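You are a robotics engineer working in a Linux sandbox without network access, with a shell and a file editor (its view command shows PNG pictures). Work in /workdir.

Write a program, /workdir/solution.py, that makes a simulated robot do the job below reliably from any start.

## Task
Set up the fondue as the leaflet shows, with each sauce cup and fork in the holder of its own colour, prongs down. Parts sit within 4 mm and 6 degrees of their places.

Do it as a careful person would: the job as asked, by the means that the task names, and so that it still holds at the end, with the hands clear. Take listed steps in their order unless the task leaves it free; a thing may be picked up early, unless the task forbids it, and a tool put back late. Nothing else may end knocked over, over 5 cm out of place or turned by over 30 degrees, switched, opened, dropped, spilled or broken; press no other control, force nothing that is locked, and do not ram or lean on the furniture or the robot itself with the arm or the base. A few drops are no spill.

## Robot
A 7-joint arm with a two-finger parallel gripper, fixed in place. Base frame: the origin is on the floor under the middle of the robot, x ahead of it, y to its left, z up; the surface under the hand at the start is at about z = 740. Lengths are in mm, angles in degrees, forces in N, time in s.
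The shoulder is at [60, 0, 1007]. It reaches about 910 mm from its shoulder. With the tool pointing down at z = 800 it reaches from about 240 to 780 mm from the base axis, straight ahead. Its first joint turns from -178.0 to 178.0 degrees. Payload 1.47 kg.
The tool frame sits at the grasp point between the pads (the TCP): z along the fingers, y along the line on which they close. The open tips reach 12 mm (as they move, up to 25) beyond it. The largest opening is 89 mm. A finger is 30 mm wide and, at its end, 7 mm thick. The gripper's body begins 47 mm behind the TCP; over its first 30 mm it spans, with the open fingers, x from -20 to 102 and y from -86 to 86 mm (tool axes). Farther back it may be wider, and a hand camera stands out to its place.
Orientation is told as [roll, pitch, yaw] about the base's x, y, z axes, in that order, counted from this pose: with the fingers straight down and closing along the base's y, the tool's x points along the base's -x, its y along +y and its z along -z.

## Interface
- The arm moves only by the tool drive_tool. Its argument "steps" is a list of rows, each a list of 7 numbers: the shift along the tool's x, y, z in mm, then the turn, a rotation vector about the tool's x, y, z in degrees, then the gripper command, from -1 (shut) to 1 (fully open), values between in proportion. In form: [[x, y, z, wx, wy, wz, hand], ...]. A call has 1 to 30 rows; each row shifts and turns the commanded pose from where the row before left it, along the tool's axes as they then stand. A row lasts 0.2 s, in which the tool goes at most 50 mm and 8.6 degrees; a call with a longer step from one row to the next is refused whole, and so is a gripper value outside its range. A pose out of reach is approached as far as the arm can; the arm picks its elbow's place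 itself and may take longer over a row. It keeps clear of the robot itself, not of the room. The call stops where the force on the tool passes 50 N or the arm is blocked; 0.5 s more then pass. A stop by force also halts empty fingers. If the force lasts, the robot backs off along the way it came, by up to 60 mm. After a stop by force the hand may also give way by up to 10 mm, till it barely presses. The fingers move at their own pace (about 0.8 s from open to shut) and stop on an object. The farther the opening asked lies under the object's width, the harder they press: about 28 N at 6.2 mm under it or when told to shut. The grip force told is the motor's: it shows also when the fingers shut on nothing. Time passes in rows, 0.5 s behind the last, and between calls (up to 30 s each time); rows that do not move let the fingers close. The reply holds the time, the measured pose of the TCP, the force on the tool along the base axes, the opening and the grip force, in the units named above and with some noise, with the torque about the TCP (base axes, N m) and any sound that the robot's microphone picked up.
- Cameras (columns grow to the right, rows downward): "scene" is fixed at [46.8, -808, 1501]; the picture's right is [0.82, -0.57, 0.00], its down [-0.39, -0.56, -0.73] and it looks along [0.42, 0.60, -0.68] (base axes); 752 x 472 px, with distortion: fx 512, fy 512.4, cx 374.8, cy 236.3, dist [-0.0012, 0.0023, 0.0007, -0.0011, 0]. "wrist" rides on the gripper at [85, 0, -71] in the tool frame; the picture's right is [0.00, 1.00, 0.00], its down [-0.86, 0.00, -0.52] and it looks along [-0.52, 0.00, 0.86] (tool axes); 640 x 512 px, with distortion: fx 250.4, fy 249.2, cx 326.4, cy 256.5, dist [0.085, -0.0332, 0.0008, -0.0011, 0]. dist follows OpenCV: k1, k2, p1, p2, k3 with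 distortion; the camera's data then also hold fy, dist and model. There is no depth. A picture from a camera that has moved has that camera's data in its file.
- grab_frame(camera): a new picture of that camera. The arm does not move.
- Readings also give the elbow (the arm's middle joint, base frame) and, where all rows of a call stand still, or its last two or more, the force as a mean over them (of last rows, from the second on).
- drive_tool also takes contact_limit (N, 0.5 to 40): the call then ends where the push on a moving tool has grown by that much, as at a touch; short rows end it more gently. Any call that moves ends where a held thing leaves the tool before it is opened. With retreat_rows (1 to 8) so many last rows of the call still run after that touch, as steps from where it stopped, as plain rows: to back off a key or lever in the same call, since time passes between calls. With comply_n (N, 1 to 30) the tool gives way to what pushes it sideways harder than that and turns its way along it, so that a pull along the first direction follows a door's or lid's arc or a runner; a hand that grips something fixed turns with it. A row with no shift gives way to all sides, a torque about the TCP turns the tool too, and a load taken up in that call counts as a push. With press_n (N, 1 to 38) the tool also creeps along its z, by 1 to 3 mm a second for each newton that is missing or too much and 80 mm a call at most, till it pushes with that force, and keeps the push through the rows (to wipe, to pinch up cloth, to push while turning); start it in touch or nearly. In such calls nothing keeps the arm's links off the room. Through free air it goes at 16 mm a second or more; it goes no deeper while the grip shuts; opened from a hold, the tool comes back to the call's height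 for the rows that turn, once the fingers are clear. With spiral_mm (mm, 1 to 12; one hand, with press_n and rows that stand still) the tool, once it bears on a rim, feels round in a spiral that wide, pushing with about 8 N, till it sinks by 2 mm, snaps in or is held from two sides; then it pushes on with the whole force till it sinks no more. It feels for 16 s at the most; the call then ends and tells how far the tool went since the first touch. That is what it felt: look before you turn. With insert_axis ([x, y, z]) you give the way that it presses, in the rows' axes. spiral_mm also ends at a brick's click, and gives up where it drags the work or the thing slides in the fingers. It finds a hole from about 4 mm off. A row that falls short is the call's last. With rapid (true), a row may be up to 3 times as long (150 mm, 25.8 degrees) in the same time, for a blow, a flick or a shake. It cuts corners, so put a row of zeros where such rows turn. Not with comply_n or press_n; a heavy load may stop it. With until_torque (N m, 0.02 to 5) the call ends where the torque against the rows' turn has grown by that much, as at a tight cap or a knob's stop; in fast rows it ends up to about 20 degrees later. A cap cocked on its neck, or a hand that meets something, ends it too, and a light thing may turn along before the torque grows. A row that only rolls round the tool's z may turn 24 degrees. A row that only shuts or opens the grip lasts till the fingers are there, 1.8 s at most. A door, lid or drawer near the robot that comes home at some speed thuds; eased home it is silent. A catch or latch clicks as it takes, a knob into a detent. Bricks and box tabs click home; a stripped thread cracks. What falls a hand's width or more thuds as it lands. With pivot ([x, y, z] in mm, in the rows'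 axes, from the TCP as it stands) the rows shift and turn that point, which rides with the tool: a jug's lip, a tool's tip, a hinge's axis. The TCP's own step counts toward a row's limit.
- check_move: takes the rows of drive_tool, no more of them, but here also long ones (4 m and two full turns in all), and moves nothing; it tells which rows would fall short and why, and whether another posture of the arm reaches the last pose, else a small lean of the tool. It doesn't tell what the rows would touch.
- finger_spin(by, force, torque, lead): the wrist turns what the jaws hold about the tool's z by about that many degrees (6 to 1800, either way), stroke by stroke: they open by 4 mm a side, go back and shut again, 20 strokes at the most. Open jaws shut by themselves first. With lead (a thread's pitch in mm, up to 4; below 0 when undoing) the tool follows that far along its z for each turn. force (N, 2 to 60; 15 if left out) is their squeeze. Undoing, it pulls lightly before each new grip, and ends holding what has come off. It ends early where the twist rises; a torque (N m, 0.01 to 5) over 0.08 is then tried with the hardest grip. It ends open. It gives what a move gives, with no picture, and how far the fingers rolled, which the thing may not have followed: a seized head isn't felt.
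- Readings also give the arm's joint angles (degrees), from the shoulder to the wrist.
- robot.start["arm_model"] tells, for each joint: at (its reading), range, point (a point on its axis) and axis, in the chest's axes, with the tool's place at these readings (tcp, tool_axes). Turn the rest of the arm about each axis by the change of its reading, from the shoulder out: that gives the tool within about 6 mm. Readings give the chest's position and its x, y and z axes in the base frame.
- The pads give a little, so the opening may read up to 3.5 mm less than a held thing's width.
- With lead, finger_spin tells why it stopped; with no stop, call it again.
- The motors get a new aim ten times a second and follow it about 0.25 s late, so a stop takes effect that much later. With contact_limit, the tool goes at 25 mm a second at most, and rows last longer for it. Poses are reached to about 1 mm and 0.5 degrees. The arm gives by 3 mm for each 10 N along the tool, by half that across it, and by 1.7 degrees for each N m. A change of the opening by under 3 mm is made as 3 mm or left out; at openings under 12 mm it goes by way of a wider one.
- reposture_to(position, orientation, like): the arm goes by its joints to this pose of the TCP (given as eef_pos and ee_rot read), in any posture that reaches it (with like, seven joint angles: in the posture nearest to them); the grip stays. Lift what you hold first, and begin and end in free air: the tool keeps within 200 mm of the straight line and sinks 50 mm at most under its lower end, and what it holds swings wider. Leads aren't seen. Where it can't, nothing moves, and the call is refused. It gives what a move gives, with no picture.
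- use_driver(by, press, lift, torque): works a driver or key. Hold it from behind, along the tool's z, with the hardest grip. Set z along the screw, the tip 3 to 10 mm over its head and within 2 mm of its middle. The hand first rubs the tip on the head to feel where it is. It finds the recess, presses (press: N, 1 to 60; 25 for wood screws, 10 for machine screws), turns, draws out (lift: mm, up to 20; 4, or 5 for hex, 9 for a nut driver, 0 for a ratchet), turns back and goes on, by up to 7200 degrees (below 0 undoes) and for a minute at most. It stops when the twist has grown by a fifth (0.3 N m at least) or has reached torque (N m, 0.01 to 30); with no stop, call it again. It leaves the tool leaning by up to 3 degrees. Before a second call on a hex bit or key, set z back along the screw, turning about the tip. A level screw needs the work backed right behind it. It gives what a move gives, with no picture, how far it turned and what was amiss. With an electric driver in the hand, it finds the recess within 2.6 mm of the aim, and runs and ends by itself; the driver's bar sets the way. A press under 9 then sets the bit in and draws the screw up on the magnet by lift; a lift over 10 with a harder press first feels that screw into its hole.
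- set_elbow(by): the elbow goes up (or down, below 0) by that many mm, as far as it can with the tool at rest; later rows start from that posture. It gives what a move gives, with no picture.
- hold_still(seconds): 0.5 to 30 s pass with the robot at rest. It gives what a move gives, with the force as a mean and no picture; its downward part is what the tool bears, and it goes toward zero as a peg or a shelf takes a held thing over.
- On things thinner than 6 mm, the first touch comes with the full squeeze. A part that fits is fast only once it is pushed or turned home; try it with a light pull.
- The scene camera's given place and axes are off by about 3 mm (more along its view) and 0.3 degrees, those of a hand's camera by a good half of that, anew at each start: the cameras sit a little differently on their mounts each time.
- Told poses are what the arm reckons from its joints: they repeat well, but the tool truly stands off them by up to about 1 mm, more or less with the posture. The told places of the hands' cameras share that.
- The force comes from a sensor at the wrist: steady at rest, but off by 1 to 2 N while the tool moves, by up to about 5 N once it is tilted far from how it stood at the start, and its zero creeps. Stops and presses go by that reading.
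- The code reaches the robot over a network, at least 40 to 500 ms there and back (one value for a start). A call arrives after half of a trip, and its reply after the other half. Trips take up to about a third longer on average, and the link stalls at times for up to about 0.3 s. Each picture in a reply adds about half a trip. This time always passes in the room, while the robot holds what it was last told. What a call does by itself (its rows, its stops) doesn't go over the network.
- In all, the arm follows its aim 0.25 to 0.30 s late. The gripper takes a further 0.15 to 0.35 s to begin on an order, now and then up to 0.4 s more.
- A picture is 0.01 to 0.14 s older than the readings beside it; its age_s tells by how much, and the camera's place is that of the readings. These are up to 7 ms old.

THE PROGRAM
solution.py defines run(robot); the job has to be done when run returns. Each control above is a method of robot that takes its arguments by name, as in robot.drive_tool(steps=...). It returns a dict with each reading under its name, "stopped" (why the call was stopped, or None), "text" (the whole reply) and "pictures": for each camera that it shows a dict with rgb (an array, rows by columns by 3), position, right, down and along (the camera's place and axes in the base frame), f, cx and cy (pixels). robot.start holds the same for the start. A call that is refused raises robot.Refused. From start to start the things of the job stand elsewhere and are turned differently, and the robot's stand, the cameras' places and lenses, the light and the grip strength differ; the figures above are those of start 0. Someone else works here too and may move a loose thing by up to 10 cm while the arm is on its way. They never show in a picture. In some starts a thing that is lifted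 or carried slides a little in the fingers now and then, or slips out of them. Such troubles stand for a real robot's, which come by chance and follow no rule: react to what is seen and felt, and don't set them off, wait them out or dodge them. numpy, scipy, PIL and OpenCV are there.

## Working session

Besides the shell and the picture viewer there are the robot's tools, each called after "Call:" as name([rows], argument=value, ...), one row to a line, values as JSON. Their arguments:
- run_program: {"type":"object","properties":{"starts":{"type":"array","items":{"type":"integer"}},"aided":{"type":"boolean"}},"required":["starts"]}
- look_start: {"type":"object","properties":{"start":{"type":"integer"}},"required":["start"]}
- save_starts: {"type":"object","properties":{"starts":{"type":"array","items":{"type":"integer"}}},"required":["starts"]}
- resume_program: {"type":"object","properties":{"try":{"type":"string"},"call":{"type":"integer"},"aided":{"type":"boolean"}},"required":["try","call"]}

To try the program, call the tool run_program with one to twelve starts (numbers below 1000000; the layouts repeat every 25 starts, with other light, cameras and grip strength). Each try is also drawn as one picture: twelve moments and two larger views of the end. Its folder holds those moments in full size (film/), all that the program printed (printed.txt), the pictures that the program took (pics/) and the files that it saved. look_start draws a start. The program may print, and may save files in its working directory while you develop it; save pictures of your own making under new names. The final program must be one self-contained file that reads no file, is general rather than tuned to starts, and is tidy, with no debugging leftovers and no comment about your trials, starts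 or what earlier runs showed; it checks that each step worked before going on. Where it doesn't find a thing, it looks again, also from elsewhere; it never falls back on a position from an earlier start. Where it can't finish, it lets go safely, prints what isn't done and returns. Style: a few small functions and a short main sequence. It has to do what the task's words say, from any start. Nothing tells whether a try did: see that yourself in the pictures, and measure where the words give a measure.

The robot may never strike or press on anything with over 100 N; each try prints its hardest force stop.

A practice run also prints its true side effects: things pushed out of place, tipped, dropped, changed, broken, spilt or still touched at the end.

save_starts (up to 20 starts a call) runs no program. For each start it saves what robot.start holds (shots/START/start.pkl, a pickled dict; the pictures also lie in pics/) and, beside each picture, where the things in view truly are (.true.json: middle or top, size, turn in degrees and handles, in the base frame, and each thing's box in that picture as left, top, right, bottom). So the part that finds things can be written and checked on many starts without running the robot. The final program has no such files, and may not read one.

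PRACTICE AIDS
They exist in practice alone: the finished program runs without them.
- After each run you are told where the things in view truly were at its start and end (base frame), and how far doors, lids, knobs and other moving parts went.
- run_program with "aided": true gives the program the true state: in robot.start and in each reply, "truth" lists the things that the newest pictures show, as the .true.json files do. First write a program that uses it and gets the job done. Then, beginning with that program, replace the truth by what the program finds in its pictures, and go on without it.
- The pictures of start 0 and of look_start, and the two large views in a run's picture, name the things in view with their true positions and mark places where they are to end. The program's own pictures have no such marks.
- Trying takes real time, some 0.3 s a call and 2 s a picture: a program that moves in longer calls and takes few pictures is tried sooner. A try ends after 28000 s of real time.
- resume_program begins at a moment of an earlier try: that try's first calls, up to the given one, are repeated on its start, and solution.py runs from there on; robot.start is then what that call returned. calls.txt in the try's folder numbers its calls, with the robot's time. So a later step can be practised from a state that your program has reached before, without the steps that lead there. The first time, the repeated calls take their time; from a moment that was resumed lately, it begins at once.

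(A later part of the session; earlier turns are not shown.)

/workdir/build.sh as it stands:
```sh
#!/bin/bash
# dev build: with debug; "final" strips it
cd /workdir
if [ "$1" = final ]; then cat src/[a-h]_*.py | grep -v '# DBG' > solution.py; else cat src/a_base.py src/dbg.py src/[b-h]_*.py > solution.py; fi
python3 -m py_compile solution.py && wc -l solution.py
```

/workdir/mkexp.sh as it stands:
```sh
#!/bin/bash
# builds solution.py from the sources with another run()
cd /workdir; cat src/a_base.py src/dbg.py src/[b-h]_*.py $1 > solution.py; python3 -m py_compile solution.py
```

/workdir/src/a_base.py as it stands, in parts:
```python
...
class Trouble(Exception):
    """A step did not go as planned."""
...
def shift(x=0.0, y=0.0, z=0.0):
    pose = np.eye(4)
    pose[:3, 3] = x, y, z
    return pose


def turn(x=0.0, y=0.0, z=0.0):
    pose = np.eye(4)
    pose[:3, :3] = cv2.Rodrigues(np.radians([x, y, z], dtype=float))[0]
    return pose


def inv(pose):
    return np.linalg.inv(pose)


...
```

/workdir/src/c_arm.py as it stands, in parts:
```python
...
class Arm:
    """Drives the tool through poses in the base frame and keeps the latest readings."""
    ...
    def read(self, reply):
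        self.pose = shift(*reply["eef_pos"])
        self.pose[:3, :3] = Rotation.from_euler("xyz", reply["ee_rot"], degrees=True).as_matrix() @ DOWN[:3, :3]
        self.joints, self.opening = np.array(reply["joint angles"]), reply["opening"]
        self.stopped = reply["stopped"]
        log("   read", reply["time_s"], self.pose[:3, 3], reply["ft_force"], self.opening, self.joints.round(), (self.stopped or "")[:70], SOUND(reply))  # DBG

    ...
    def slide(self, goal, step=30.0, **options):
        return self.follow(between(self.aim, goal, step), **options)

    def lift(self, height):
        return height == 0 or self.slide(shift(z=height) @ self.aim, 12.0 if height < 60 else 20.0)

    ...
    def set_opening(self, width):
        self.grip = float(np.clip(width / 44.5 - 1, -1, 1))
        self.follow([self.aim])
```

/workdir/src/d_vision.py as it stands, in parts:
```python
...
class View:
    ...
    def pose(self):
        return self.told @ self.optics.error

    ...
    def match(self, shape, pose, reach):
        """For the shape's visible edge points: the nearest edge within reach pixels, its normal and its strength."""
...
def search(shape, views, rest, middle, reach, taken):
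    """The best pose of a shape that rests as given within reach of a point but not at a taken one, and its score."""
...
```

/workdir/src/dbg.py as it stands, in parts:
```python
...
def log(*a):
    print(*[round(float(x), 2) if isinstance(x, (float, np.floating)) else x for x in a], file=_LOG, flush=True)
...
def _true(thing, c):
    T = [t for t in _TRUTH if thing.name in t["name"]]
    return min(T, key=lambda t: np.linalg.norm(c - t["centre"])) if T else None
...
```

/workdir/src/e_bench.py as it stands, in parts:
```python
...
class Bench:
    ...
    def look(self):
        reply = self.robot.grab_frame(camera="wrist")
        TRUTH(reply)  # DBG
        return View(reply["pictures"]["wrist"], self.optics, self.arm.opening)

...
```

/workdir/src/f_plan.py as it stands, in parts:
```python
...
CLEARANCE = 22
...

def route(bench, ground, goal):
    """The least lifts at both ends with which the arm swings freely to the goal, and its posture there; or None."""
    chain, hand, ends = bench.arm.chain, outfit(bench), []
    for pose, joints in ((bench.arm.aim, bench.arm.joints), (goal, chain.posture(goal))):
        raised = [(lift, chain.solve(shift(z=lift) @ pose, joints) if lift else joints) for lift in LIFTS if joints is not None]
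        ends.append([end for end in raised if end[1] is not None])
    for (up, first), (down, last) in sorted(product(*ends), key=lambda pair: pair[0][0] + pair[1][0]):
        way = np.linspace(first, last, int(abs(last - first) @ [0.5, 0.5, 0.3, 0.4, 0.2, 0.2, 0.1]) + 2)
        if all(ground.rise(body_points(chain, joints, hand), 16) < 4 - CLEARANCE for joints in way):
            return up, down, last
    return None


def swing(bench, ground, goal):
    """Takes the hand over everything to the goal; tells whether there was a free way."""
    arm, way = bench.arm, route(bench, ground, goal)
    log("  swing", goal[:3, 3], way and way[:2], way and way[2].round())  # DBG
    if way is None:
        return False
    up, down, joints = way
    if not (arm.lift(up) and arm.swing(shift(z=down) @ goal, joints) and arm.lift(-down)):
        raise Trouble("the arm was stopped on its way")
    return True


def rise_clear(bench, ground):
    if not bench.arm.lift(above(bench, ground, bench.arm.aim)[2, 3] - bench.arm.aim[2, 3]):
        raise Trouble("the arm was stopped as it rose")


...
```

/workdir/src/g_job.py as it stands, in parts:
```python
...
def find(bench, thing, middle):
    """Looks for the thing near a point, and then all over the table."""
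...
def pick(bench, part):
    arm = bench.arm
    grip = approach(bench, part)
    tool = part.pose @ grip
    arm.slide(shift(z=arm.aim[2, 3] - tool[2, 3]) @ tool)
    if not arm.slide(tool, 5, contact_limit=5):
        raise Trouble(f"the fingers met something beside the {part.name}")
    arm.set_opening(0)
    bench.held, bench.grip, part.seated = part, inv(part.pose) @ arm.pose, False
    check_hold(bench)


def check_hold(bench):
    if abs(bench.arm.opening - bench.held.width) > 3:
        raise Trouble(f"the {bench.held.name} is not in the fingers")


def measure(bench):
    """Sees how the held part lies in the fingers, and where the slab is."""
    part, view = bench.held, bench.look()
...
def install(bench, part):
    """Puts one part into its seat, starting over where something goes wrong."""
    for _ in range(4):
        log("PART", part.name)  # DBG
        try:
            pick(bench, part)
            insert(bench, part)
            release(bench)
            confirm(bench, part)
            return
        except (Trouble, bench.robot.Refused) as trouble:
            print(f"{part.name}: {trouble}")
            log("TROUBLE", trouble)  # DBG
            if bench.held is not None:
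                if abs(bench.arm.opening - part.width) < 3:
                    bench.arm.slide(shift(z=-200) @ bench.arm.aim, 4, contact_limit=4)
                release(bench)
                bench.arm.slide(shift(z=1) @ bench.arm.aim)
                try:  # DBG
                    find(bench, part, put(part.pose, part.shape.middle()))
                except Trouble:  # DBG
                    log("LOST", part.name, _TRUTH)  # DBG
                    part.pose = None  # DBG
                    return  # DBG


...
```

```bash
cd /workdir; cat > /tmp/e.py <<'E'
def run(robot):
    arm = Arm(robot); arm.grip = -1.0
    base = arm.pose
    def centre():
        r = robot.grab_frame(camera="wrist")
        t = [t for t in r["truth"] if "blue fondue" in t["name"]][0]
        return np.array(t["centre"][:2]) - [601.3, 32.8], t["tilt"]
    def wait(s): arm.read(robot.hold_still(seconds=s))
    foot = shift(601.5, 33, 758)
    def right(pre):
        c, _ = centre()
        d = np.array([0, pre]) - c
        arm.slide(foot @ turn(x=-np.degrees(d[1] / 110), y=np.degrees(d[0] / 110)) @ inv(foot) @ arm.aim); wait(0.5)
        return centre()
    for style in ("direct", "relax", "small"):
        for pre in (0, 2, 0, 1, 3):
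            before = right(pre)
            if style == "relax":
                arm.set_opening(9.5)
            if style == "small":
                arm.set_opening(14); wait(1)
            arm.set_opening(30); wait(2)
            after = centre()
            log("T", style, pre, before, after)
            c = after[0]
            arm.slide(foot @ turn(x=-np.degrees(c[1] / 110), y=np.degrees(c[0] / 110)) @ inv(foot) @ base)
            arm.set_opening(0)
E
./mkexp.sh /tmp/e.py
```

```text
(no output)
```

Call:
resume_program(try="014_start201", call=258, aided=true)

```text
start 201: the program ran to its end; ended at 605 s after 150 calls; force stops 0; side effects: fondue fork blue is still touched; picture: runs/019_start201/film.png
truly, at the start (base frame, mm): soapstone fondue slab middle [480.0, 0.0, 784.0], turned -90.0 degrees; burner cup middle [614.0, 195.0, 749.0], turned -97.0 degrees; fuel tin middle [560.0, 380.0, 756.0], turned -1.0 degrees; burner crown middle [623.0, 304.0, 748.0], turned -51.0 degrees; iron leg middle [631.0, -225.0, 798.0], turned -70.0 degrees; iron leg middle [647.0, -272.0, 798.0], turned -70.0 degrees; iron leg middle [664.0, -319.0, 798.0], turned -70.0 degrees; pot ring middle [403.0, 506.0, 748.0], turned 32.0 degrees; fondue pot middle [409.0, 272.0, 777.0], turned -31.0 degrees; splash guard middle [695.0, 471.0, 756.0], turned 136.0 degrees; green sauce cup middle [358.0, -225.0, 758.0], turned -63.0 degrees; red sauce cup middle [644.0, -499.0, 758.0], turned 179.0 degrees; blue sauce cup middle [345.0, -318.0, 758.0], turned -76.0 degrees; yellow sauce cup middle [423.0, -493.0, 758.0], turned -82.0 degrees; blue fondue fork middle [439.0, -314.0, 762.0], turned 3.0 degrees; yellow fondue fork middle [481.0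, -312.0, 762.0], turned 3.0 degrees
truly, at the end (base frame, mm): soapstone fondue slab middle [480.0, 0.0, 784.0], turned -90.0 degrees; burner cup middle [480.0, 0.0, 767.0], turned -112.0 degrees; fuel tin middle [480.0, 1.0, 778.0], turned -41.0 degrees; burner crown middle [480.0, 1.0, 789.0], turned -76.0 degrees; iron leg middle [448.0, -56.0, 810.0], turned -51.0 degrees; iron leg middle [448.0, 57.0, 810.0], turned -12.0 degrees; iron leg middle [545.0, 0.0, 810.0], turned -16.0 degrees; pot ring middle [475.0, 9.0, 857.0], turned 30.0 degrees; fondue pot middle [478.0, 1.0, 896.0], turned -90.0 degrees; splash guard middle [479.0, 1.0, 944.0], turned 98.0 degrees; green sauce cup middle [558.0, -78.0, 776.0], turned -16.0 degrees; red sauce cup middle [401.0, 79.0, 776.0], turned -150.0 degrees; blue sauce cup middle [558.0, 79.0, 776.0], turned -28.0 degrees; yellow sauce cup middle [401.0, -78.0, 776.0], turned -53.0 degrees; blue fondue fork middle [601.0, 35.0, 868.0], turned -76.0 degrees; yellow fondue fork middle [481.0, -312.0, 762.0], turned 3.0 degrees
```

```bash
cd /workdir; grep '^T' $(ls -d runs/*/ | tail -1)log.txt | sed 's/array//g'
```

```text
T direct 0 (([-0.3,  0.2]), 0) (([5.7, 2.2]), 4)
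T direct 2 (([0.7, 2.2]), 1) (([ 4.7, -3.8]), 4)
T direct 0 (([0.7, 0.2]), 1) (([-0.3,  0.2]), 0)
T direct 1 (([-0.3,  1.2]), 0) (([-4.3, -1.8]), 3)
T direct 3 (([-0.3,  3.2]), 2) (([-0.3,  3.2]), 2)
T relax 0 (([-1.3,  0.2]), 0) (([-2.3,  2.2]), 2)
T relax 2 (([-0.3,  2.2]), 1) (([3.7, 5.2]), 4)
T relax 0 (([0.7, 0.2]), 1) (([5.7, 2.2]), 4)
T relax 1 (([-0.3,  1.2]), 1) (([ 5.7, -1.8]), 3)
T relax 3 (([0.7, 2.2]), 2) (([3.7, 5.2]), 4)
T small 0 (([-0.3,  0.2]), 1) (([3.7, 5.2]), 4)
T small 2 (([0.7, 2.2]), 2) (([5.7, 2.2]), 4)
T small 0 (([-0.3,  0.2]), 1) (([-0.3,  0.2]), 0)
T small 1 (([0.7, 1.2]), 1) (([-4.3, -0.8]), 3)
T small 3 (([-0.3,  2.2]), 1) (([-0.3,  2.2]), 2)
```

```bash
cd /workdir; python3 - <<'E'
s=open('src/f_plan.py').read()
s=s.replace("def route(bench, ground, goal):","def route(bench, ground, goal, clearance):").replace("16) < 4 - CLEARANCE for","16) < 4 - clearance for")
old=s[s.index("    arm, way = bench.arm, route("):s.index("def rise_clear")]
new='''    arm = bench.arm
    for clearance in (CLEARANCE, 60, 110):
        way = route(bench, ground, goal, clearance)
        log("  swing", goal[:3, 3], way and way[:2], way and way[2].round())  # DBG
        if way is None:
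            break
        up, down, joints = way
        try:
            if not (arm.lift(up) and arm.swing(shift(z=down) @ goal, joints) and arm.lift(-down)):
                raise Trouble("the arm was stopped on its way")
            return True
        except bench.robot.Refused:
            log("  REFUSED")  # DBG
            continue
    return False


'''
open('src/f_plan.py','w').write(s.replace(old,new))
s=open('src/g_job.py').read()
s=s.replace('''                try:  # DBG
                    find(''','''                log("DROP", part.name, _true(part, part.pose[:3, 3]) if bench.look() else 0, "from", part.pose[:3, 3])  # DBG
                try:  # DBG
                    find(''').replace('log("LOST", part.name, _TRUTH)','log("LOST", part.name, _true(part, part.pose[:3, 3]))')
open('src/g_job.py','w').write(s)
E
./build.sh
```

```text
1057 solution.py
```

Call:
run_program(starts=[202,203,204,205,206,207], aided=true)

```text
start 202: the program ran to its end; ended at 539 s after 350 calls; force stops 0; side effects: none; picture: runs/020_start202/film.png
truly, at the start (base frame, mm): soapstone fondue slab middle [480.0, 11.0, 784.0], turned -89.0 degrees; burner cup middle [642.0, 215.0, 749.0], turned -58.0 degrees; fuel tin middle [705.0, 332.0, 756.0], turned -156.0 degrees; burner crown middle [547.0, 275.0, 748.0], turned -80.0 degrees; iron leg middle [671.0, -218.0, 798.0], turned -98.0 degrees; iron leg middle [664.0, -268.0, 798.0], turned -98.0 degrees; iron leg middle [657.0, -317.0, 798.0], turned -98.0 degrees; pot ring middle [382.0, 441.0, 748.0], turned 166.0 degrees; fondue pot middle [410.0, 271.0, 777.0], turned 2.0 degrees; splash guard middle [634.0, 467.0, 756.0], turned -32.0 degrees; green sauce cup middle [348.0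, -185.0, 758.0], turned -90.0 degrees; red sauce cup middle [334.0, -299.0, 758.0], turned 47.0 degrees; blue sauce cup middle [438.0, -470.0, 758.0], turned 83.0 degrees; yellow sauce cup middle [329.0, -476.0, 758.0], turned -42.0 degrees; blue fondue fork middle [436.0, -293.0, 762.0], turned -2.0 degrees; yellow fondue fork middle [478.0, -295.0, 762.0], turned -2.0 degrees
truly, at the end (base frame, mm): soapstone fondue slab middle [480.0, 11.0, 784.0], turned -89.0 degrees; burner cup middle [480.0, 10.0, 767.0], turned -69.0 degrees; burner crown middle [481.0, 9.0, 789.0], turned -101.0 degrees; iron leg middle [448.0, -47.0, 811.0], turned -75.0 degrees; iron leg middle [545.0, 12.0, 810.0], turned -15.0 degrees; pot ring middle [476.0, 1.0, 858.0], turned 151.0 degrees; fondue pot middle [479.0, 10.0, 897.0], turned -89.0 degrees; splash guard middle [479.0, 10.0, 945.0], turned -60.0 degrees; green sauce cup middle [561.0, -67.0, 776.0], turned -41.0 degrees; red sauce cup middle [401.0, 87.0, 776.0], turned 107.0 degrees; blue sauce cup middle [557.0, 90.0, 776.0], turned 122.0 degrees; yellow sauce cup middle [403.0, -70.0, 776.0], turned -3.0 degrees; blue fondue fork middle [605.0, 51.0, 868.0], turned -77.0 degrees; yellow fondue fork middle [462.0, -115.0, 868.0], turned 73.0 degrees; red fondue fork middle [452.0, 137.0, 868.0], turned -46.0 degrees; green fondue fork middle [602.0, -25.0, 868.0], turned 78.0 degrees
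yellow sauce cup: the arm was stopped as it rose

start 203: the program ran to its end; ended at 537 s after 362 calls; force stops 0; side effects: none; picture: runs/020_start203/film.png
truly, at the start (base frame, mm): soapstone fondue slab middle [480.0, 0.0, 784.0], turned -90.0 degrees; burner cup middle [634.0, 196.0, 749.0], turned -88.0 degrees; fuel tin middle [681.0, 305.0, 756.0], turned 71.0 degrees; burner crown middle [513.0, 263.0, 748.0], turned -100.0 degrees; iron leg middle [647.0, -208.0, 798.0], turned -104.0 degrees; iron leg middle [635.0, -256.0, 798.0], turned -104.0 degrees; iron leg middle [623.0, -305.0, 798.0], turned -104.0 degrees; pot ring middle [327.0, 445.0, 748.0], turned 161.0 degrees; fondue pot middle [371.0, 265.0, 777.0], turned 0.0 degrees; splash guard middle [556.0, 384.0, 756.0], turned 79.0 degrees; green sauce cup middle [323.0, -194.0, 758.0], turned -93.0 degrees; red sauce cup middle [325.0, -402.0, 758.0], turned -62.0 degrees; blue sauce cup middle [419.0, -485.0, 758.0], turned 86.0 degrees; yellow sauce cup middle [319.0, -500.0, 758.0], turned -116.0 degrees; blue fondue fork middle [421.0, -284.0, 762.0], turned -6.0 degrees; yellow fondue fork middle [463.0, -289.0, 762.0], turned -6.0 degrees
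truly, at the end (base frame, mm): soapstone fondue slab middle [480.0, 0.0, 784.0], turned -90.0 degrees; burner cup middle [480.0, -1.0, 767.0], turned -103.0 degrees; burner crown middle [480.0, 0.0, 789.0], turned -116.0 degrees; iron leg middle [544.0, 0.0, 811.0], turned -21.0 degrees; iron leg middle [447.0, -56.0, 811.0], turned -101.0 degrees; iron leg middle [448.0, 57.0, 810.0], turned -15.0 degrees; pot ring middle [475.0, -8.0, 858.0], turned 150.0 degrees; fondue pot middle [479.0, 2.0, 897.0], turned -89.0 degrees; splash guard middle [479.0, 1.0, 945.0], turned 49.0 degrees; green sauce cup middle [559.0, -79.0, 776.0], turned -47.0 degrees; red sauce cup middle [402.0, 78.0, 776.0], turned -17.0 degrees; blue sauce cup middle [559.0, 79.0, 776.0], turned 113.0 degrees; yellow sauce cup middle [402.0, -79.0, 776.0], turned -73.0 degrees; blue fondue fork middle [602.0, 33.0, 868.0], turned -79.0 degrees; yellow fondue fork middle [460.0, -191.0, 747.0], turned 121.0 degrees; red fondue fork middle [455.0, 131.0, 868.0], turned -61.0 degrees

start 204: the program ran to its end; ended at 628 s after 329 calls; force stops 0; side effects: none; picture: runs/020_start204/film.png
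truly, at the start (base frame, mm): soapstone fondue slab middle [370.0, 379.0, 784.0], turned -46.0 degrees; burner cup middle [300.0, 660.0, 749.0], turned -41.0 degrees; fuel tin middle [33.0, 576.0, 756.0], turned -90.0 degrees; burner crown middle [413.0, 726.0, 748.0], turned 145.0 degrees; iron leg middle [662.0, 347.0, 798.0], turned -52.0 degrees; iron leg middle [692.0, 307.0, 798.0], turned -52.0 degrees; iron leg middle [723.0, 268.0, 798.0], turned -52.0 degrees; pot ring middle [-52.0, 675.0, 748.0], turned 27.0 degrees; fondue pot middle [134.0, 498.0, 777.0], turned 45.0 degrees; splash guard middle [143.0, 716.0, 756.0], turned 130.0 degrees; green sauce cup middle [415.0, 147.0, 758.0], turned -39.0 degrees; red sauce cup middle [465.0, 62.0, 758.0], turned -46.0 degrees; blue sauce cup middle [735.0, 42.0, 758.0], turned 19.0 degrees; yellow sauce cup middle [541.0, 12.0, 758.0], turned -3.0 degrees; blue fondue fork middle [557.0, 133.0, 762.0], turned 34.0 degrees; yellow fondue fork middle [592.0, 157.0, 762.0], turned 34.0 degrees
truly, at the end (base frame, mm): soapstone fondue slab middle [370.0, 379.0, 784.0], turned -46.0 degrees; burner cup middle [370.0, 380.0, 767.0], turned -62.0 degrees; burner crown middle [369.0, 380.0, 789.0], turned 139.0 degrees; iron leg middle [386.0, 316.0, 810.0], turned -42.0 degrees; iron leg middle [307.0, 397.0, 811.0], turned 40.0 degrees; iron leg middle [417.0, 424.0, 811.0], turned 29.0 degrees; pot ring middle [360.0, 382.0, 858.0], turned 74.0 degrees; fondue pot middle [369.0, 380.0, 897.0], turned -45.0 degrees; splash guard middle [369.0, 379.0, 945.0], turned 103.0 degrees; green sauce cup middle [481.0, 378.0, 776.0], turned 4.0 degrees; red sauce cup middle [259.0, 382.0, 776.0], turned 19.0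 degrees; blue sauce cup middle [372.0, 491.0, 776.0], turned 38.0 degrees; yellow sauce cup middle [368.0, 268.0, 776.0], turned 24.0 degrees; blue fondue fork middle [437.0, 493.0, 868.0], turned -21.0 degrees; yellow fondue fork middle [438.0, 274.0, 868.0], turned 118.0 degrees; red fondue fork middle [271.0, 453.0, 868.0], turned -3.0 degrees

start 205: the program ran to its end; ended at 576 s after 323 calls; force stops 0; side effects: none; picture: runs/020_start205/film.png
truly, at the start (base frame, mm): soapstone fondue slab middle [525.0, -89.0, 784.0], turned -93.0 degrees; burner cup middle [684.0, 121.0, 749.0], turned 110.0 degrees; fuel tin middle [680.0, 228.0, 756.0], turned -33.0 degrees; burner crown middle [532.0, 135.0, 748.0], turned 152.0 degrees; iron leg middle [644.0, -293.0, 798.0], turned -80.0 degrees; iron leg middle [653.0, -342.0, 798.0], turned -80.0 degrees; iron leg middle [662.0, -391.0, 798.0], turned -80.0 degrees; pot ring middle [409.0, 372.0, 748.0], turned 146.0 degrees; fondue pot middle [375.0, 173.0, 777.0], turned 0.0 degrees; splash guard middle [700.0, 397.0, 756.0], turned 11.0 degrees; green sauce cup middle [328.0, -269.0, 758.0], turned -95.0 degrees; red sauce cup middle [359.0, -380.0, 758.0], turned -101.0 degrees; blue sauce cup middle [349.0, -461.0, 758.0], turned -76.0 degrees; yellow sauce cup middle [389.0, -572.0, 758.0], turned 80.0 degrees; blue fondue fork middle [425.0, -415.0, 762.0], turned 2.0 degrees; yellow fondue fork middle [467.0, -414.0, 762.0], turned 2.0 degrees
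truly, at the end (base frame, mm): soapstone fondue slab middle [525.0, -89.0, 784.0], turned -93.0 degrees; burner cup middle [526.0, -89.0, 767.0], turned 101.0 degrees; burner crown middle [526.0, -89.0, 789.0], turned 104.0 degrees; iron leg middle [590.0, -92.0, 810.0], turned -25.0 degrees; iron leg middle [490.0, -144.0, 811.0], turned -74.0 degrees; pot ring middle [520.0, -98.0, 858.0], turned 147.0 degrees; fondue pot middle [524.0, -88.0, 896.0], turned -91.0 degrees; splash guard middle [525.0, -88.0, 944.0], turned -26.0 degrees; green sauce cup middle [601.0, -171.0, 776.0], turned -37.0 degrees; red sauce cup middle [451.0, -8.0, 776.0], turned -109.0 degrees; blue sauce cup middle [607.0, -14.0, 776.0], turned -23.0 degrees; yellow sauce cup middle [443.0, -165.0, 776.0], turned 155.0 degrees; blue fondue fork middle [653.0, -60.0, 868.0], turned -82.0 degrees; yellow fondue fork middle [502.0, -215.0, 868.0], turned 51.0 degrees; red fondue fork middle [509.0, 35.0, 868.0], turned -70.0 degrees; green fondue fork middle [647.0, -125.0, 868.0], turned 37.0 degrees

start 206: the program ran to its end; ended at 511 s after 321 calls; force stops 0; side effects: none; picture: runs/020_start206/film.png
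truly, at the start (base frame, mm): soapstone fondue slab middle [500.0, -96.0, 784.0], turned -93.0 degrees; burner cup middle [614.0, 120.0, 749.0], turned -89.0 degrees; fuel tin middle [736.0, 140.0, 756.0], turned 105.0 degrees; burner crown middle [532.0, 110.0, 748.0], turned -79.0 degrees; iron leg middle [640.0, -318.0, 798.0], turned -89.0 degrees; iron leg middle [641.0, -368.0, 798.0], turned -89.0 degrees; iron leg middle [642.0, -418.0, 798.0], turned -89.0 degrees; pot ring middle [397.0, 361.0, 748.0], turned 51.0 degrees; fondue pot middle [390.0, 160.0, 777.0], turned -1.0 degrees; splash guard middle [727.0, 321.0, 756.0], turned -124.0 degrees; green sauce cup middle [342.0, -472.0, 758.0], turned -163.0 degrees; red sauce cup middle [330.0, -388.0, 758.0], turned -105.0 degrees; blue sauce cup middle [483.0, -596.0, 758.0], turned -120.0 degrees; yellow sauce cup middle [367.0, -643.0, 758.0], turned -83.0 degrees; blue fondue fork middle [429.0, -430.0, 762.0], turned 14.0 degrees; yellow fondue fork middle [470.0, -420.0, 762.0], turned 14.0 degrees
truly, at the end (base frame, mm): soapstone fondue slab middle [500.0, -96.0, 784.0], turned -93.0 degrees; burner cup middle [500.0, -95.0, 767.0], turned -116.0 degrees; burner crown middle [501.0, -96.0, 789.0], turned -34.0 degrees; iron leg middle [565.0, -99.0, 810.0], turned -17.0 degrees; iron leg middle [470.0, -38.0, 810.0], turned -11.0 degrees; pot ring middle [495.0, -87.0, 857.0], turned 27.0 degrees; fondue pot middle [500.0, -96.0, 896.0], turned -92.0 degrees; splash guard middle [501.0, -96.0, 944.0], turned -161.0 degrees; green sauce cup middle [575.0, -178.0, 776.0], turned -98.0 degrees; red sauce cup middle [425.0, -14.0, 777.0], turned -64.0 degrees; blue sauce cup middle [582.0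, -21.0, 776.0], turned -89.0 degrees; yellow sauce cup middle [419.0, -171.0, 776.0], turned -47.0 degrees; blue fondue fork middle [619.0, -73.0, 868.0], turned -95.0 degrees; yellow fondue fork middle [477.0, -221.0, 868.0], turned 73.0 degrees; red fondue fork middle [480.0, 34.0, 868.0], turned -62.0 degrees; green fondue fork middle [621.0, -129.0, 868.0], turned 41.0 degrees

start 207: the program ran to its end; ended at 671 s after 316 calls; force stops 0; side effects: none; picture: runs/020_start207/film.png
truly, at the start (base frame, mm): soapstone fondue slab middle [484.0, -137.0, 784.0], turned -95.0 degrees; burner cup middle [569.0, 196.0, 749.0], turned 97.0 degrees; fuel tin middle [561.0, 68.0, 756.0], turned -24.0 degrees; burner crown middle [677.0, 231.0, 748.0], turned 75.0 degrees; iron leg middle [677.0, -350.0, 798.0], turned -99.0 degrees; iron leg middle [669.0, -399.0, 798.0], turned -99.0 degrees; iron leg middle [661.0, -448.0, 798.0], turned -99.0 degrees; pot ring middle [380.0, 349.0, 748.0], turned 127.0 degrees; fondue pot middle [395.0, 119.0, 777.0], turned -9.0 degrees; splash guard middle [682.0, 364.0, 756.0], turned -103.0 degrees; green sauce cup middle [367.0, -345.0, 758.0], turned -74.0 degrees; red sauce cup middle [357.0, -425.0, 758.0], turned -92.0 degrees; blue sauce cup middle [351.0, -514.0, 758.0], turned -179.0 degrees; yellow sauce cup middle [374.0, -655.0, 758.0], turned 88.0 degrees; blue fondue fork middle [435.0, -465.0, 762.0], turned 0.0 degrees; yellow fondue fork middle [477.0, -465.0, 762.0], turned 0.0 degrees
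truly, at the end (base frame, mm): soapstone fondue slab middle [484.0, -137.0, 784.0], turned -95.0 degrees; burner cup middle [484.0, -137.0, 767.0], turned 69.0 degrees; burner crown middle [485.0, -137.0, 789.0], turned 36.0 degrees; iron leg middle [455.0, -78.0, 811.0], turned -74.0 degrees; iron leg middle [447.0, -190.0, 810.0], turned -87.0 degrees; pot ring middle [479.0, -127.0, 858.0], turned 26.0 degrees; fondue pot middle [483.0, -137.0, 896.0], turned -94.0 degrees; splash guard middle [483.0, -137.0, 944.0], turned -151.0 degrees; green sauce cup middle [557.0, -221.0, 776.0], turned -24.0 degrees; red sauce cup middle [413.0, -52.0, 776.0], turned 20.0 degrees; blue sauce cup middle [570.0, -65.0, 776.0], turned -138.0 degrees; yellow sauce cup middle [399.0, -208.0, 776.0], turned 116.0 degrees; blue fondue fork middle [611.0, -120.0, 868.0], turned -85.0 degrees; yellow fondue fork middle [456.0, -261.0, 868.0], turned 48.0 degrees; red fondue fork middle [473.0, 26.0, 764.0], turned -148.0 degrees; green fondue fork middle [606.0, -175.0, 868.0], turned 54.0 degrees
yellow fondue fork: the fingers met something beside the yellow fondue fork
```

```bash
cd /workdir; cat > summ.py <<'E'
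import sys,glob,re
# short account of the unusual lines in the logs of a run number
for d in sorted(glob.glob(f'runs/{sys.argv[1]}_*')):
    L=open(d+'/log.txt').read().split('\n'); print('==',d); part=''
    for i,l in enumerate(L):
        if l.startswith('PART'): part=l[5:]
        s=None
        if re.match('TROUBLE|DROP|LOST|  REFUSED|NOTE',l): s=l
        elif l.startswith('  feel') and not re.search(r' 0 True',l): s=l
        elif l.startswith('  spot') and part: s=l
        elif l.startswith('   read') and ('left the' in l or 'thud' in l or 'sound' in l.lower()): s=l
        elif l.startswith('  refit') and part:
            m=re.search(r'moved \[(.*?)\] \[(.*?)\]( err \[(.*?)\])?',l); f=lambda t:max(abs(float(x)) for x in t.split())
            if (m.group(4) and f(m.group(4))>2.9) or (f(m.group(1))>2.5 and 'fork' not in l): s=l
        elif l.startswith('END') and '[' in l:
            m=re.search(r'\[(.*?)\]',l)
            if max(abs(float(x)) for x in m.group(1).split())>(7.5 if 'fork' in l else 2.5): s=l
        if s: print(i,part[:12],'|',re.sub(' +',' ',s)[:170])
E
python3 summ.py 020
```

```text
== runs/020_start202
136 yellow sauce |  read 123.3 [ 328.3 -476.9 802.5] [0.0, -0.2, 0.1] 45.1 [-61. 27. 0. 110. -0. 44. -2.] stopped in row 2: the held thing left the tool; the commanded pose is 
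137 yellow sauce | TROUBLE the arm was stopped as it rose
142 yellow sauce | DROP yellow sauce cup {'name': 'yellow sauce cup', 'centre': [325.0, -478.0, 758.0], 'size': [54.0, 54.0, 36.0], 'yaw': -42.0, 'tilt': 0, 'foot_top_z': [740.0, 776.0]} fr
147 yellow sauce |  spot yellow sauce cup 1 160 0.56 err [-0.2 -2.1 -0. ] tilt 0.0/0
279 iron leg |  refit iron leg 0.15 moved [3.1 1. 0.6] [ 0.1 -0.3 -0.1] err [ 3.8 -1.9 1.8] tilt 0.2/1
283 iron leg |  feel iron leg 1 True [0.9 0.4 0.8]
306 iron leg |  refit iron leg 0.15 moved [-0.3 0.9 2. ] [0.1 0.1 0.1] err [ 1.2 -0.7 3.2] tilt 0.1/0
341 iron leg |  feel iron leg 1 True [ 0. 0.2 18.7]
345 iron leg |  feel iron leg 2 True [ 0.7 0.2 -1.2]
447 blue fondue  |  REFUSED
450 blue fondue  |  REFUSED
453 blue fondue  |  REFUSED
471 blue fondue  |  refit blue fondue fork 0.25 moved [-3. -5.2 0.2] [-4.8 2.8 -0.5] err [-0.4 -4.5 1.1] tilt 5.7/4
486 yellow fondu |  REFUSED
489 yellow fondu |  REFUSED
504 yellow fondu |  refit yellow fondue fork 0.36 moved [-2.1 -4. 0.7] [-0.8 0.6 -0.2] err [-1.1 -3.6 1.7] tilt 1.1/0
549 green fondue |  REFUSED
552 green fondue |  REFUSED
555 green fondue |  REFUSED
557 green fondue |  REFUSED
559 green fondue |  REFUSED
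561 green fondue |  REFUSED
== runs/020_start203
253 iron leg |  refit iron leg 0.09 moved [-0.5 0.7 3.2] [ 0. -0.1 0. ] err [-0.3 1. 3.3] tilt 0.1/0
280 iron leg |  refit iron leg 0.18 moved [-1. 0.8 1.4] [0.1 0.1 0.1] err [-0.8 0.7 3.1] tilt 0.2/0
287 iron leg |  refit iron leg 0.13 moved [ 0.1 0.3 -2.6] [ 0.2 -0. -0. ] err [-0.6 1.2 -0.1] tilt 0.5/0
291 iron leg |  feel iron leg 1 True [1. 0.2 2.5]
295 iron leg |  feel iron leg 2 True [0.6 0.4 2.6]
299 iron leg |  feel iron leg 3 True [ 0.6 -0.4 2.4]
303 iron leg |  refit iron leg 0.22 moved [-0.1 0.7 -0.1] [0.9 0.5 0.2] err [0.6 1.9 3.3] tilt 0.9/0
375 fondue pot |  refit fondue pot 0.18 moved [-1.4 -1.5 -4.3] [-1.3 1.5 1.9] err [-0.6 -0.2 0.5] tilt 2.2/2
427 blue fondue  |  REFUSED
430 blue fondue  |  REFUSED
433 blue fondue  |  REFUSED
465 yellow fondu |  REFUSED
468 yellow fondu |  REFUSED
485 yellow fondu |  feel yellow fondue fork 1 False [ 0.3 0.4 -5.2]
489 yellow fondu |  refit yellow fondue fork -0.01 moved [ 4.4 -5.5 0.3] [-0.1 -1.1 -0.3] err [ 2.9 62.9 116.6] tilt 1.3/90
521 red fondue f |  feel red fondue fork 1 True [ 0. -0.7 69.6]
525 red fondue f |  feel red fondue fork 2 True [ 0.6 -1. 69.6]
529 red fondue f |  feel red fondue fork 3 True [ 0.5 -0.8 69.3]
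533 red fondue f |  refit slab 0.15 moved [-0.3 0.5 -0.2] [ 0. 0. -0.1] err [-3. 1.7 0.4] tilt 0.0/0
536 red fondue f |  feel red fondue fork 4 True [ 0.2 -0.7 68.9]
543 red fondue f |  feel red fondue fork 5 True [ 0.4 0.1 -0.6]
563 green fondue |  REFUSED
566 green fondue |  REFUSED
569 green fondue |  REFUSED
571 green fondue |  REFUSED
573 green fondue |  REFUSED
575 green fondue |  REFUSED
584 green fondue |  refit slab 0.04 moved [ 3.2 -0.9 -0.2] [0. 0. 0.1] err [0.6 0.7 0. ] tilt 0.0/0
598 green fondue | END burner cup [ 2.7 -2.6 -0. ] tilt 0 yaw -103
599 green fondue | END fuel tin [ 2.7 -1.6 -0.5] tilt 0 yaw 45
600 green fondue | END burner crown [ 2.7 -1.6 -0.2] tilt 0 yaw -116
601 green fondue | END yellow sauce cup [ 3.4 -2.3 -0.2] tilt 0 yaw -73
602 green fondue | END blue sauce cup [ 3. -0.9 -0.2] tilt 0 yaw 113
603 green fondue | END red sauce cup [ 3. -2.3 -0.2] tilt 0 yaw -17
604 green fondue | END green sauce cup [ 3.4 -1.9 -0.2] tilt 0 yaw -47
606 green fondue | END iron leg [ 3. -1. -0.7] tilt 0 yaw -15
608 green fondue | END pot ring [ 2.9 -0.5 0.1] tilt 0 yaw 150
612 green fondue | END yellow fondue fork [ 4.9 -68.6 -121.2] tilt 90 yaw 121
== runs/020_start204
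365 fondue pot |  refit fondue pot 0.17 moved [ 2.6 -2.5 -1.4] [-1.8 -0.7 -2.1] err [ 0.7 -0. 0.8] tilt 1.6/1
417 blue fondue  |  REFUSED
420 blue fondue  |  REFUSED
423 blue fondue  |  REFUSED
455 yellow fondu |  REFUSED
458 yellow fondu |  REFUSED
461 yellow fondu |  REFUSED
463 yellow fondu |  REFUSED
465 yellow fondu |  REFUSED
467 yellow fondu |  REFUSED
== runs/020_start205
157 yellow sauce |  feel yellow sauce cup 1 True [ 0.3 -0.3 5. ]
161 yellow sauce |  feel yellow sauce cup 2 True [ 0.6 -0.1 0.6]
195 blue sauce c |  feel blue sauce cup 1 True [0.7 0. 5.1]
199 blue sauce c |  feel blue sauce cup 2 True [ 0.7 -0.1 0.3]
382 fondue pot |  refit fondue pot 0.19 moved [ 0.7 -2.3 -4.7] [-1.7 -0.4 0.7] err [ 2.3 -1.9 0.5] tilt 1.8/2
== runs/020_start206
56 burner cup |  refit burner cup -0.01 moved [-3.3 -2.7 0.2] [0. 0. 0.] err [ 27.3 -56.8 -0. ] tilt 0.0/0
61 burner cup |  spot burner cup 1 160 0.49 err [ 0.3 -0.6 -0.2] tilt 0.0/0
== runs/020_start207
289 iron leg |  feel iron leg 1 True [ 0.6 -0.1 21.2]
293 iron leg |  feel iron leg 2 True [ 0.9 -0.7 -0.3]
441 yellow fondu | TROUBLE the fingers met something beside the yellow fondue fork
492 red fondue f |  feel red fondue fork 0 False [-1.3 -0. -5. ]
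```

```bash
cd /workdir; sed -n 443,474p runs/020_start202/log.txt | sed 's/  */ /g' | cut -c1-140; echo; sed -n 546,572p runs/020_start202/log.txt | sed 's/  */ /g' | cut -c1-140
```

```text
 read 393.5 [ 433.2 -347.2 817.2] [0.0, 0.2, 0.2] 33.6 [-47. 26. -0. 107. 13. 58. 38.] 
 read 395.9 [ 433.5 -347.3 776.7] [-0.1, 0.4, 0.4] 33.6 [-46. 30. -0. 108. 13. 54. 37.] 
 read 397.5 [ 433.7 -347.4 777. ] [0.1, 0.3, 0.5] 11.5 [-46. 30. -0. 108. 13. 54. 36.] 
 read 398.8 [ 433.2 -347.9 813.1] [0.2, 0.1, 0.4] 11.5 [-46. 27. -1. 107. 13. 58. 37.] 
 swing [ 602.6 58.6 1013.1] (0, 280) [ 35. 44. -7. 30. -77. 123. 81.]
 REFUSED
 swing [ 602.6 58.6 1013.1] (40, 280) [ 35. 44. -7. 30. -77. 123. 81.]
 read 400.8 [ 433.3 -347.5 854.2] [0.1, 0.6, 0.2] 11.5 [-46. 23. -1. 105. 12. 64. 38.] 
 REFUSED
 swing [ 602.6 58.6 1013.1] (65, 280) [ 35. 44. -7. 30. -77. 123. 81.]
 read 402.6 [ 433.1 -347.3 918.4] [-0.1, -0.1, 0.3] 11.5 [-46. 18. -2. 100. 12. 73. 40.] 
 REFUSED
 swing [ 601.2 184.2 1046.5] None None
 swing [ 428. 41.6 1200. ] (0, 0) [ 6. -15. -0. 94. 0. 101. 1.]
 read 404.8 [ 427.6 41.8 1200.1] [0.1, 0.2, -0.1] 11.5 [ 6. -15. 0. 94. 0. 101. 1.] 
 swing [ 602.6 58.6 1013.1] (20, 95) [ 33. 33. -3. 74. -64. 113. 115.]
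 read 406.0 [ 427.9 41.6 1219.8] [0.5, 0.0, -0.1] 11.5 [ 6. -14. 0. 89. 0. 105. 1.] 
 read 409.5 [ 602.9 58.4 1108.5] [0.9, -0.4, -0.5] 11.5 [ 35. 33. -5. 74. -63. 112. 115.] 
 read 411.8 [ 602.4 58.2 1013.4] [0.4, -0.4, -0.3] 11.5 [ 34. 37. -5. 81. -60. 106. 125.] 
 look 54
 refit blue fondue fork 0.28 moved [ 1.1 0.7 -0.4] [ 0. -0.1 0. ] err [0.8 0.1 1.6] tilt 0.1/0
 refit slab 0.05 moved [0.1 0.7 0.1] [0. 0. 0.1] err [ 1.4 -1. 0. ] tilt 0.0/0
 read 413.0 [ 601.9 56.8 1013. ] [0.4, -0.4, -0.3] 11.5 [ 34. 36. -5. 82. -60. 106. 125.] 
 read 419.6 [601.2 56.7 923.2] [0.7, -0.3, -0.3] 11.5 [ 32. 44. -2. 84. -59. 102. 134.] 
 read 420.8 [601.5 56.9 921.9] [0.6, -0.6, 0.5] 11.5 [ 32. 44. -2. 84. -59. 102. 134.] stopped in row 3: the force on the tool changed by as
 feel blue fondue fork 0 True [-0.2 -1.1 1.4]
 read 422.0 [601.5 56.9 921.8] [0.5, -0.8, 0.2] 29.1 [ 32. 44. -2. 84. -59. 102. 134.] 
 read 423.8 [ 600.8 56.6 1024.5] [0.3, -0.6, 0.2] 29.1 [ 33. 36. -4. 81. -60. 107. 124.] 
 look 55
 refit blue fondue fork 0.25 moved [-3. -5.2 0.2] [-4.8 2.8 -0.5] err [-0.4 -4.5 1.1] tilt 5.7/4
 confirm blue fondue fork [2.1 2.8 1.1] 5.71 TRUE [2.5 7.2 0. ] tilt 4 yaw -78
PART yellow fondue fork

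 read 507.0 [ 560.2 -352.2 777.6] [0.3, 0.5, 0.4] 33.3 [-40. 47. 0. 78. 13. 64. 46.] 
 read 508.5 [ 560.2 -352.3 777.6] [0.1, 0.2, 0.3] 11.5 [-40. 47. 0. 78. 13. 64. 46.] 
 read 510.0 [ 560.1 -352. 813.6] [-0.1, 0.7, 0.3] 11.5 [-39. 44. 0. 78. 13. 68. 47.] 
 swing [ 603.8 -36.9 1013.1] (0, 220) [-33. 33. 5. 56. 71. 119. -97.]
 REFUSED
 swing [ 603.8 -36.9 1013.1] (40, 220) [-33. 33. 5. 56. 71. 119. -97.]
 read 511.8 [ 560. -351.8 854.5] [0.3, 0.4, 0.1] 11.5 [-39. 41. -0. 76. 13. 73. 48.] 
 REFUSED
 swing [ 603.8 -36.9 1013.1] (65, 280) [-33. 42. 6. 34. 76. 122. -83.]
 read 513.5 [ 559.7 -352.1 919.2] [0.6, 0.5, -0.2] 11.5 [-39. 39. -1. 70. 12. 81. 50.] 
 REFUSED
 swing [ 606. -162.4 1046.8] (0, 0) [ -40. 55. 2. 46. 61. 124. -114.]
 REFUSED
 swing [ 606. -162.4 1046.8] (0, 0) [ -40. 55. 2. 46. 61. 124. -114.]
 REFUSED
 swing [ 606. -162.4 1046.8] (0, 0) [ -40. 55. 2. 46. 61. 124. -114.]
 REFUSED
 swing [ 429.2 -26.2 1200. ] (0, 0) [ -4. -15. -0. 94. 0. 101. -1.]
 read 516.2 [ 429.2 -26.6 1200.2] [0.6, -0.1, 0.3] 11.5 [ -4. -15. 0. 94. 0. 101. -1.] 
 swing [ 603.8 -36.9 1013.1] (20, 95) [ -31. 32. 3. 75. 64. 112. -116.]
 read 517.5 [ 428.7 -26.3 1220.6] [0.3, -0.2, -0.2] 11.5 [ -4. -14. 0. 88. 0. 105. -1.] 
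 read 521.0 [ 603.7 -37.7 1108.2] [0.6, 1.2, 0.7] 11.5 [ -33. 32. 5. 75. 63. 111. -115.] 
 read 523.2 [ 603.2 -37.4 1012.4] [0.2, 1.0, 1.1] 11.5 [ -32. 36. 4. 82. 60. 106. -126.] 
 look 63
 refit green fondue fork 0.24 moved [-0.5 -0.2 -1. ] [0. 0.1 0.1] 
 refit slab 0.04 moved [-1.4 -0.5 -0.1] [ 0. 0. -0.1] err [-0. -2.2 -0.1] tilt 0.0/0
 read 524.5 [ 603.8 -36.3 1012.7] [0.5, 0.6, 1.3] 11.5 [ -32. 36. 4. 82. 60. 106. -126.] 
```

```bash
cd /workdir; sed -n 455,492p runs/020_start203/log.txt | sed 's/  */ /g' | cut -c1-150; echo; sed -n 430,445p runs/020_start207/log.txt | sed 's/  */ /g' | cut -c1-150; echo; sed -n 476,498p runs/020_start207/log.txt | sed 's/  */ /g' | cut -c1-150
```

```text
 read 405.4 [ 601. 49.1 1023.3] [0.1, 0.1, -0.6] 33.6 [ 33. 35. -4. 82. -60. 106. 125.] 
 swing [ 457.2 -339.2 817.5] (95, 0) [-46. 27. 1. 105. 13. 58. 43.]
 read 407.1 [ 600.7 49. 1118.4] [0.2, 0.3, -0.9] 33.6 [ 34. 31. -6. 75. -63. 112. 114.] 
 read 409.6 [ 457.4 -339.5 817.6] [0.0, 0.0, -0.2] 33.6 [-46. 27. 2. 105. 13. 58. 44.] 
 look 52
 refit yellow fondue fork 0.38 moved [ 0.1 -0.8 0.6] [-0. 0. 0.1] err [0.3 0.5 0.6] tilt 90.0/90
 read 410.5 [ 458. -340. 817.4] [-0.1, 0.4, -0.2] 33.6 [-46. 28. 2. 105. 13. 58. 43.] 
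 read 412.7 [ 457.6 -340.1 777.6] [-0.2, 0.0, -0.3] 33.6 [-46. 32. 2. 106. 14. 53. 42.] 
 read 414.1 [ 457.6 -340.1 777.5] [-0.2, 0.0, -0.2] 11.6 [-46. 32. 2. 106. 14. 53. 42.] 
 read 415.4 [ 457.4 -340. 813.4] [0.1, 0.3, -0.3] 11.6 [-46. 28. 1. 105. 13. 58. 43.] 
 swing [ 451.2 -135.8 1013.5] (0, 20) [ -50. 2. -3. 126. 64. 98. -133.]
 REFUSED
 swing [ 451.2 -135.8 1013.5] (40, 65) [ -50. -1. -3. 123. 64. 101. -127.]
 read 416.9 [ 457.6 -340.2 853.4] [-0.4, -0.5, -0.2] 11.6 [-46. 24. 1. 103. 13. 63. 44.] 
 REFUSED
 swing [ 451.2 -135.8 1013.5] (65, 95) [ -50. -3. -3. 121. 65. 103. -124.]
 read 418.5 [ 457.3 -339.9 918.4] [-0.2, -0.3, 0.0] 11.6 [-46. 20. 0. 98. 12. 72. 46.] 
 read 423.1 [ 451.4 -135.2 1108.3] [-0.8, 0.4, -1.5] 11.6 [ -49. -3. -4. 120. 65. 103. -123.] 
 read 425.3 [ 451. -135.9 1013.1] [-0.8, 0.1, -1.4] 11.6 [ -48. 4. -4. 126. 64. 97. -135.] 
 look 53
 refit yellow fondue fork 0.32 moved [0.7 1.2 0.1] [-0. -0.1 -0.1] err [ 0.1 0.3 -0.1] tilt 0.2/6
 refit slab 0.15 moved [ 0.9 -1.8 0.1] [ 0. 0. -0.3] err [ 0.5 -0.5 0.7] tilt 0.0/0
 read 426.4 [ 450.4 -136.8 1013.4] [-0.8, 0.5, -1.3] 11.6 [ -48. 4. -4. 126. 63. 97. -135.] 
 read 429.0 [ 450.4 -136.9 990.1] [-0.3, 0.2, -0.6] 11.6 [ -48. 7. -5. 127. 64. 95. -138.] stopped in row 10: the force on the tool changed by as much
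 feel yellow fondue fork 0 True [-0.5 0.2 69.7]
 read 429.8 [ 450.3 -136.9 997.1] [-0.7, -0.1, -1.5] 11.6 [ -48. 6. -5. 127. 63. 96. -137.] 
 look 54
 refit yellow fondue fork 0.31 moved [ 0.5 0.5 -0.4] [ 0. -0.1 -0. ] err [ 0.7 0.7 -0.3] tilt 0.3/6
 refit slab 0.12 moved [ 0.9 -1.8 0. ] [ 0. 0. -0.3] err [ 0.5 -0.4 0.6] tilt 0.0/0
 read 430.9 [ 452.4 -137.8 997.2] [-0.7, 0.0, -1.4] 11.6 [ -48. 6. -5. 127. 64. 96. -137.] 
 read 437.1 [ 452.6 -137.2 915.6] [-0.9, -1.9, -1.0] 11.6 [ -47. 16. -4. 128. 64. 91. -147.] 
 feel yellow fondue fork 1 False [ 0.3 0.4 -5.2]
 read 438.3 [ 452.6 -136.9 915.5] [-0.7, 0.1, -1.2] 29.6 [ -47. 16. -4. 128. 64. 91. -147.] 
 read 440.1 [ 452.4 -136.5 1018.2] [-0.8, 0.1, -1.2] 29.6 [ -47. 4. -5. 126. 64. 97. -134.] 
 look 55
 refit yellow fondue fork -0.01 moved [ 4.4 -5.5 0.3] [-0.1 -1.1 -0.3] err [ 2.9 62.9 116.6] tilt 1.3/90
 UNSEEN yellow fondue fork
 confirm yellow fondue fork [ 2.1 0.1 -5.3] 0.32 TRUE [ 1.4 -68.1 -121.6] tilt 90 yaw 121

 confirm blue fondue fork [ 2.7 -2.4 -0.4] 1.43 TRUE [ 3.1 -5.3 0.3] tilt 4 yaw -80
PART yellow fondue fork
 plan yellow fondue fork 4.34 [4.3, 4.6]
 read 520.8 [ 608.9 -99.3 1022.5] [-1.2, -0.8, 0.4] 33.3 [ 18. 29. -4. 92. -66. 97. 124.] 
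 swing [ 471.6 -516.6 822.6] (95, 20) [-59. 50. 2. 64. 20. 72. 23.]
 read 523.0 [ 608.9 -100.2 1118. ] [-1.2, -0.6, 0.1] 33.3 [ 19. 24. -5. 85. -67. 102. 113.] 
 read 526.0 [ 472.1 -516.7 842.6] [0.7, 1.2, -0.8] 33.3 [-59. 51. 2. 64. 20. 72. 23.] 
 read 527.5 [ 471.3 -516.5 822.5] [0.9, 1.5, 0.1] 33.3 [-59. 52. 2. 65. 20. 70. 22.] 
 look 52
 refit yellow fondue fork 0.26 moved [ 1. -0.4 0.2] [-0. 0. -0.2] err [-1. -0. 0.2] tilt 90.0/90
 read 529.8 [ 471.2 -516.6 823. ] [0.8, 1.9, -0.1] 33.3 [-59. 52. 2. 65. 20. 70. 22.] 
 read 533.1 [ 471.3 -516.5 777.5] [0.7, 1.1, 0.2] 33.3 [-59. 55. 2. 66. 21. 66. 20.] stopped in row 10: the force on the tool changed by as much as wa
TROUBLE the fingers met something beside the yellow fondue fork
PART yellow fondue fork
 plan yellow fondue fork 4.34 [4.3, 4.6]
 read 534.5 [ 471.4 -516.5 777.5] [0.6, 1.3, 0.0] 33.3 [-59. 55. 2. 66. 21. 66. 20.] 

 read 578.5 [ 509.8 -510.6 824.9] [1.6, 2.5, -0.3] 33.3 [-55. 40. 1. 90. 39. 38. 7.] 
 look 56
 refit red fondue fork 0.33 moved [-0. -0. -0.1] [ 0. 0. -0.] 
 read 580.6 [ 510. -510.7 825.1] [1.6, 2.3, -0.4] 33.3 [-55. 40. 1. 90. 39. 38. 7.] 
 read 583.7 [ 510. -510.7 777.5] [0.6, 3.1, 2.8] 33.3 [-56. 45. 3. 90. 41. 34. 3.] 
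 read 585.5 [ 510. -510.8 776.5] [1.8, 2.1, -0.2] 11.5 [-56. 45. 3. 90. 41. 34. 3.] 
 read 587.5 [ 509.4 -510.5 813.5] [1.9, 2.3, -0.6] 11.5 [-55. 41. 2. 90. 40. 37. 6.] 
 swing [ 466.2 3.8 1006.6] (220, 220) [ 37. -18. 3. 128. -84. 103. 111.]
 read 591.2 [ 509.7 -510.3 1033.6] [1.8, 2.1, -0.8] 11.5 [-53. 28. -4. 76. 30. 62. 22.] 
 read 596.7 [ 465.8 4. 1227. ] [0.2, 1.0, 0.1] 12.2 [ 35. -18. 4. 128. -84. 102. 111.] 
 read 601.6 [ 465.5 3.8 1006.2] [0.5, 1.3, 0.0] 12.2 [ 33. 3. 6. 140. -79. 98. 144.] 
 look 57
 refit red fondue fork 0.29 moved [-0.1 2.7 1.1] [ 0.1 -0.2 0.1] 
 refit slab 0.01 moved [-1.8 0.9 -0.3] [ 0. 0. -0.3] err [-1.9 1. -0.7] tilt 0.0/0
 read 603.9 [ 466.1 1.4 1006.1] [0.5, 1.4, 0.0] 11.5 [ 33. 3. 5. 140. -79. 98. 144.] 
 read 611.1 [466.1 1.6 919. ] [0.2, 1.0, 0.2] 11.5 [ 33. 18. 5. 139. -79. 97. 156.] 
 read 613.1 [465.6 1.5 907.5] [0.6, 1.1, 0.3] 11.5 [ 33. 20. 5. 138. -79. 96. 158.] 
 feel red fondue fork 0 False [-1.3 -0. -5. ]
 read 615.0 [465.6 1.5 907.8] [0.6, 1.1, 0.6] 29.1 [ 33. 20. 5. 138. -79. 96. 158.] 
 read 617.3 [ 465.7 1.3 1011.7] [1.0, 1.3, 0.2] 29.1 [ 33. 2. 6. 141. -79. 98. 143.] 
 look 58
 refit red fondue fork -0.03 moved [-2.5 -1.6 0.3] [-0.9 1.6 0.1] 
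 UNSEEN red fondue fork
```

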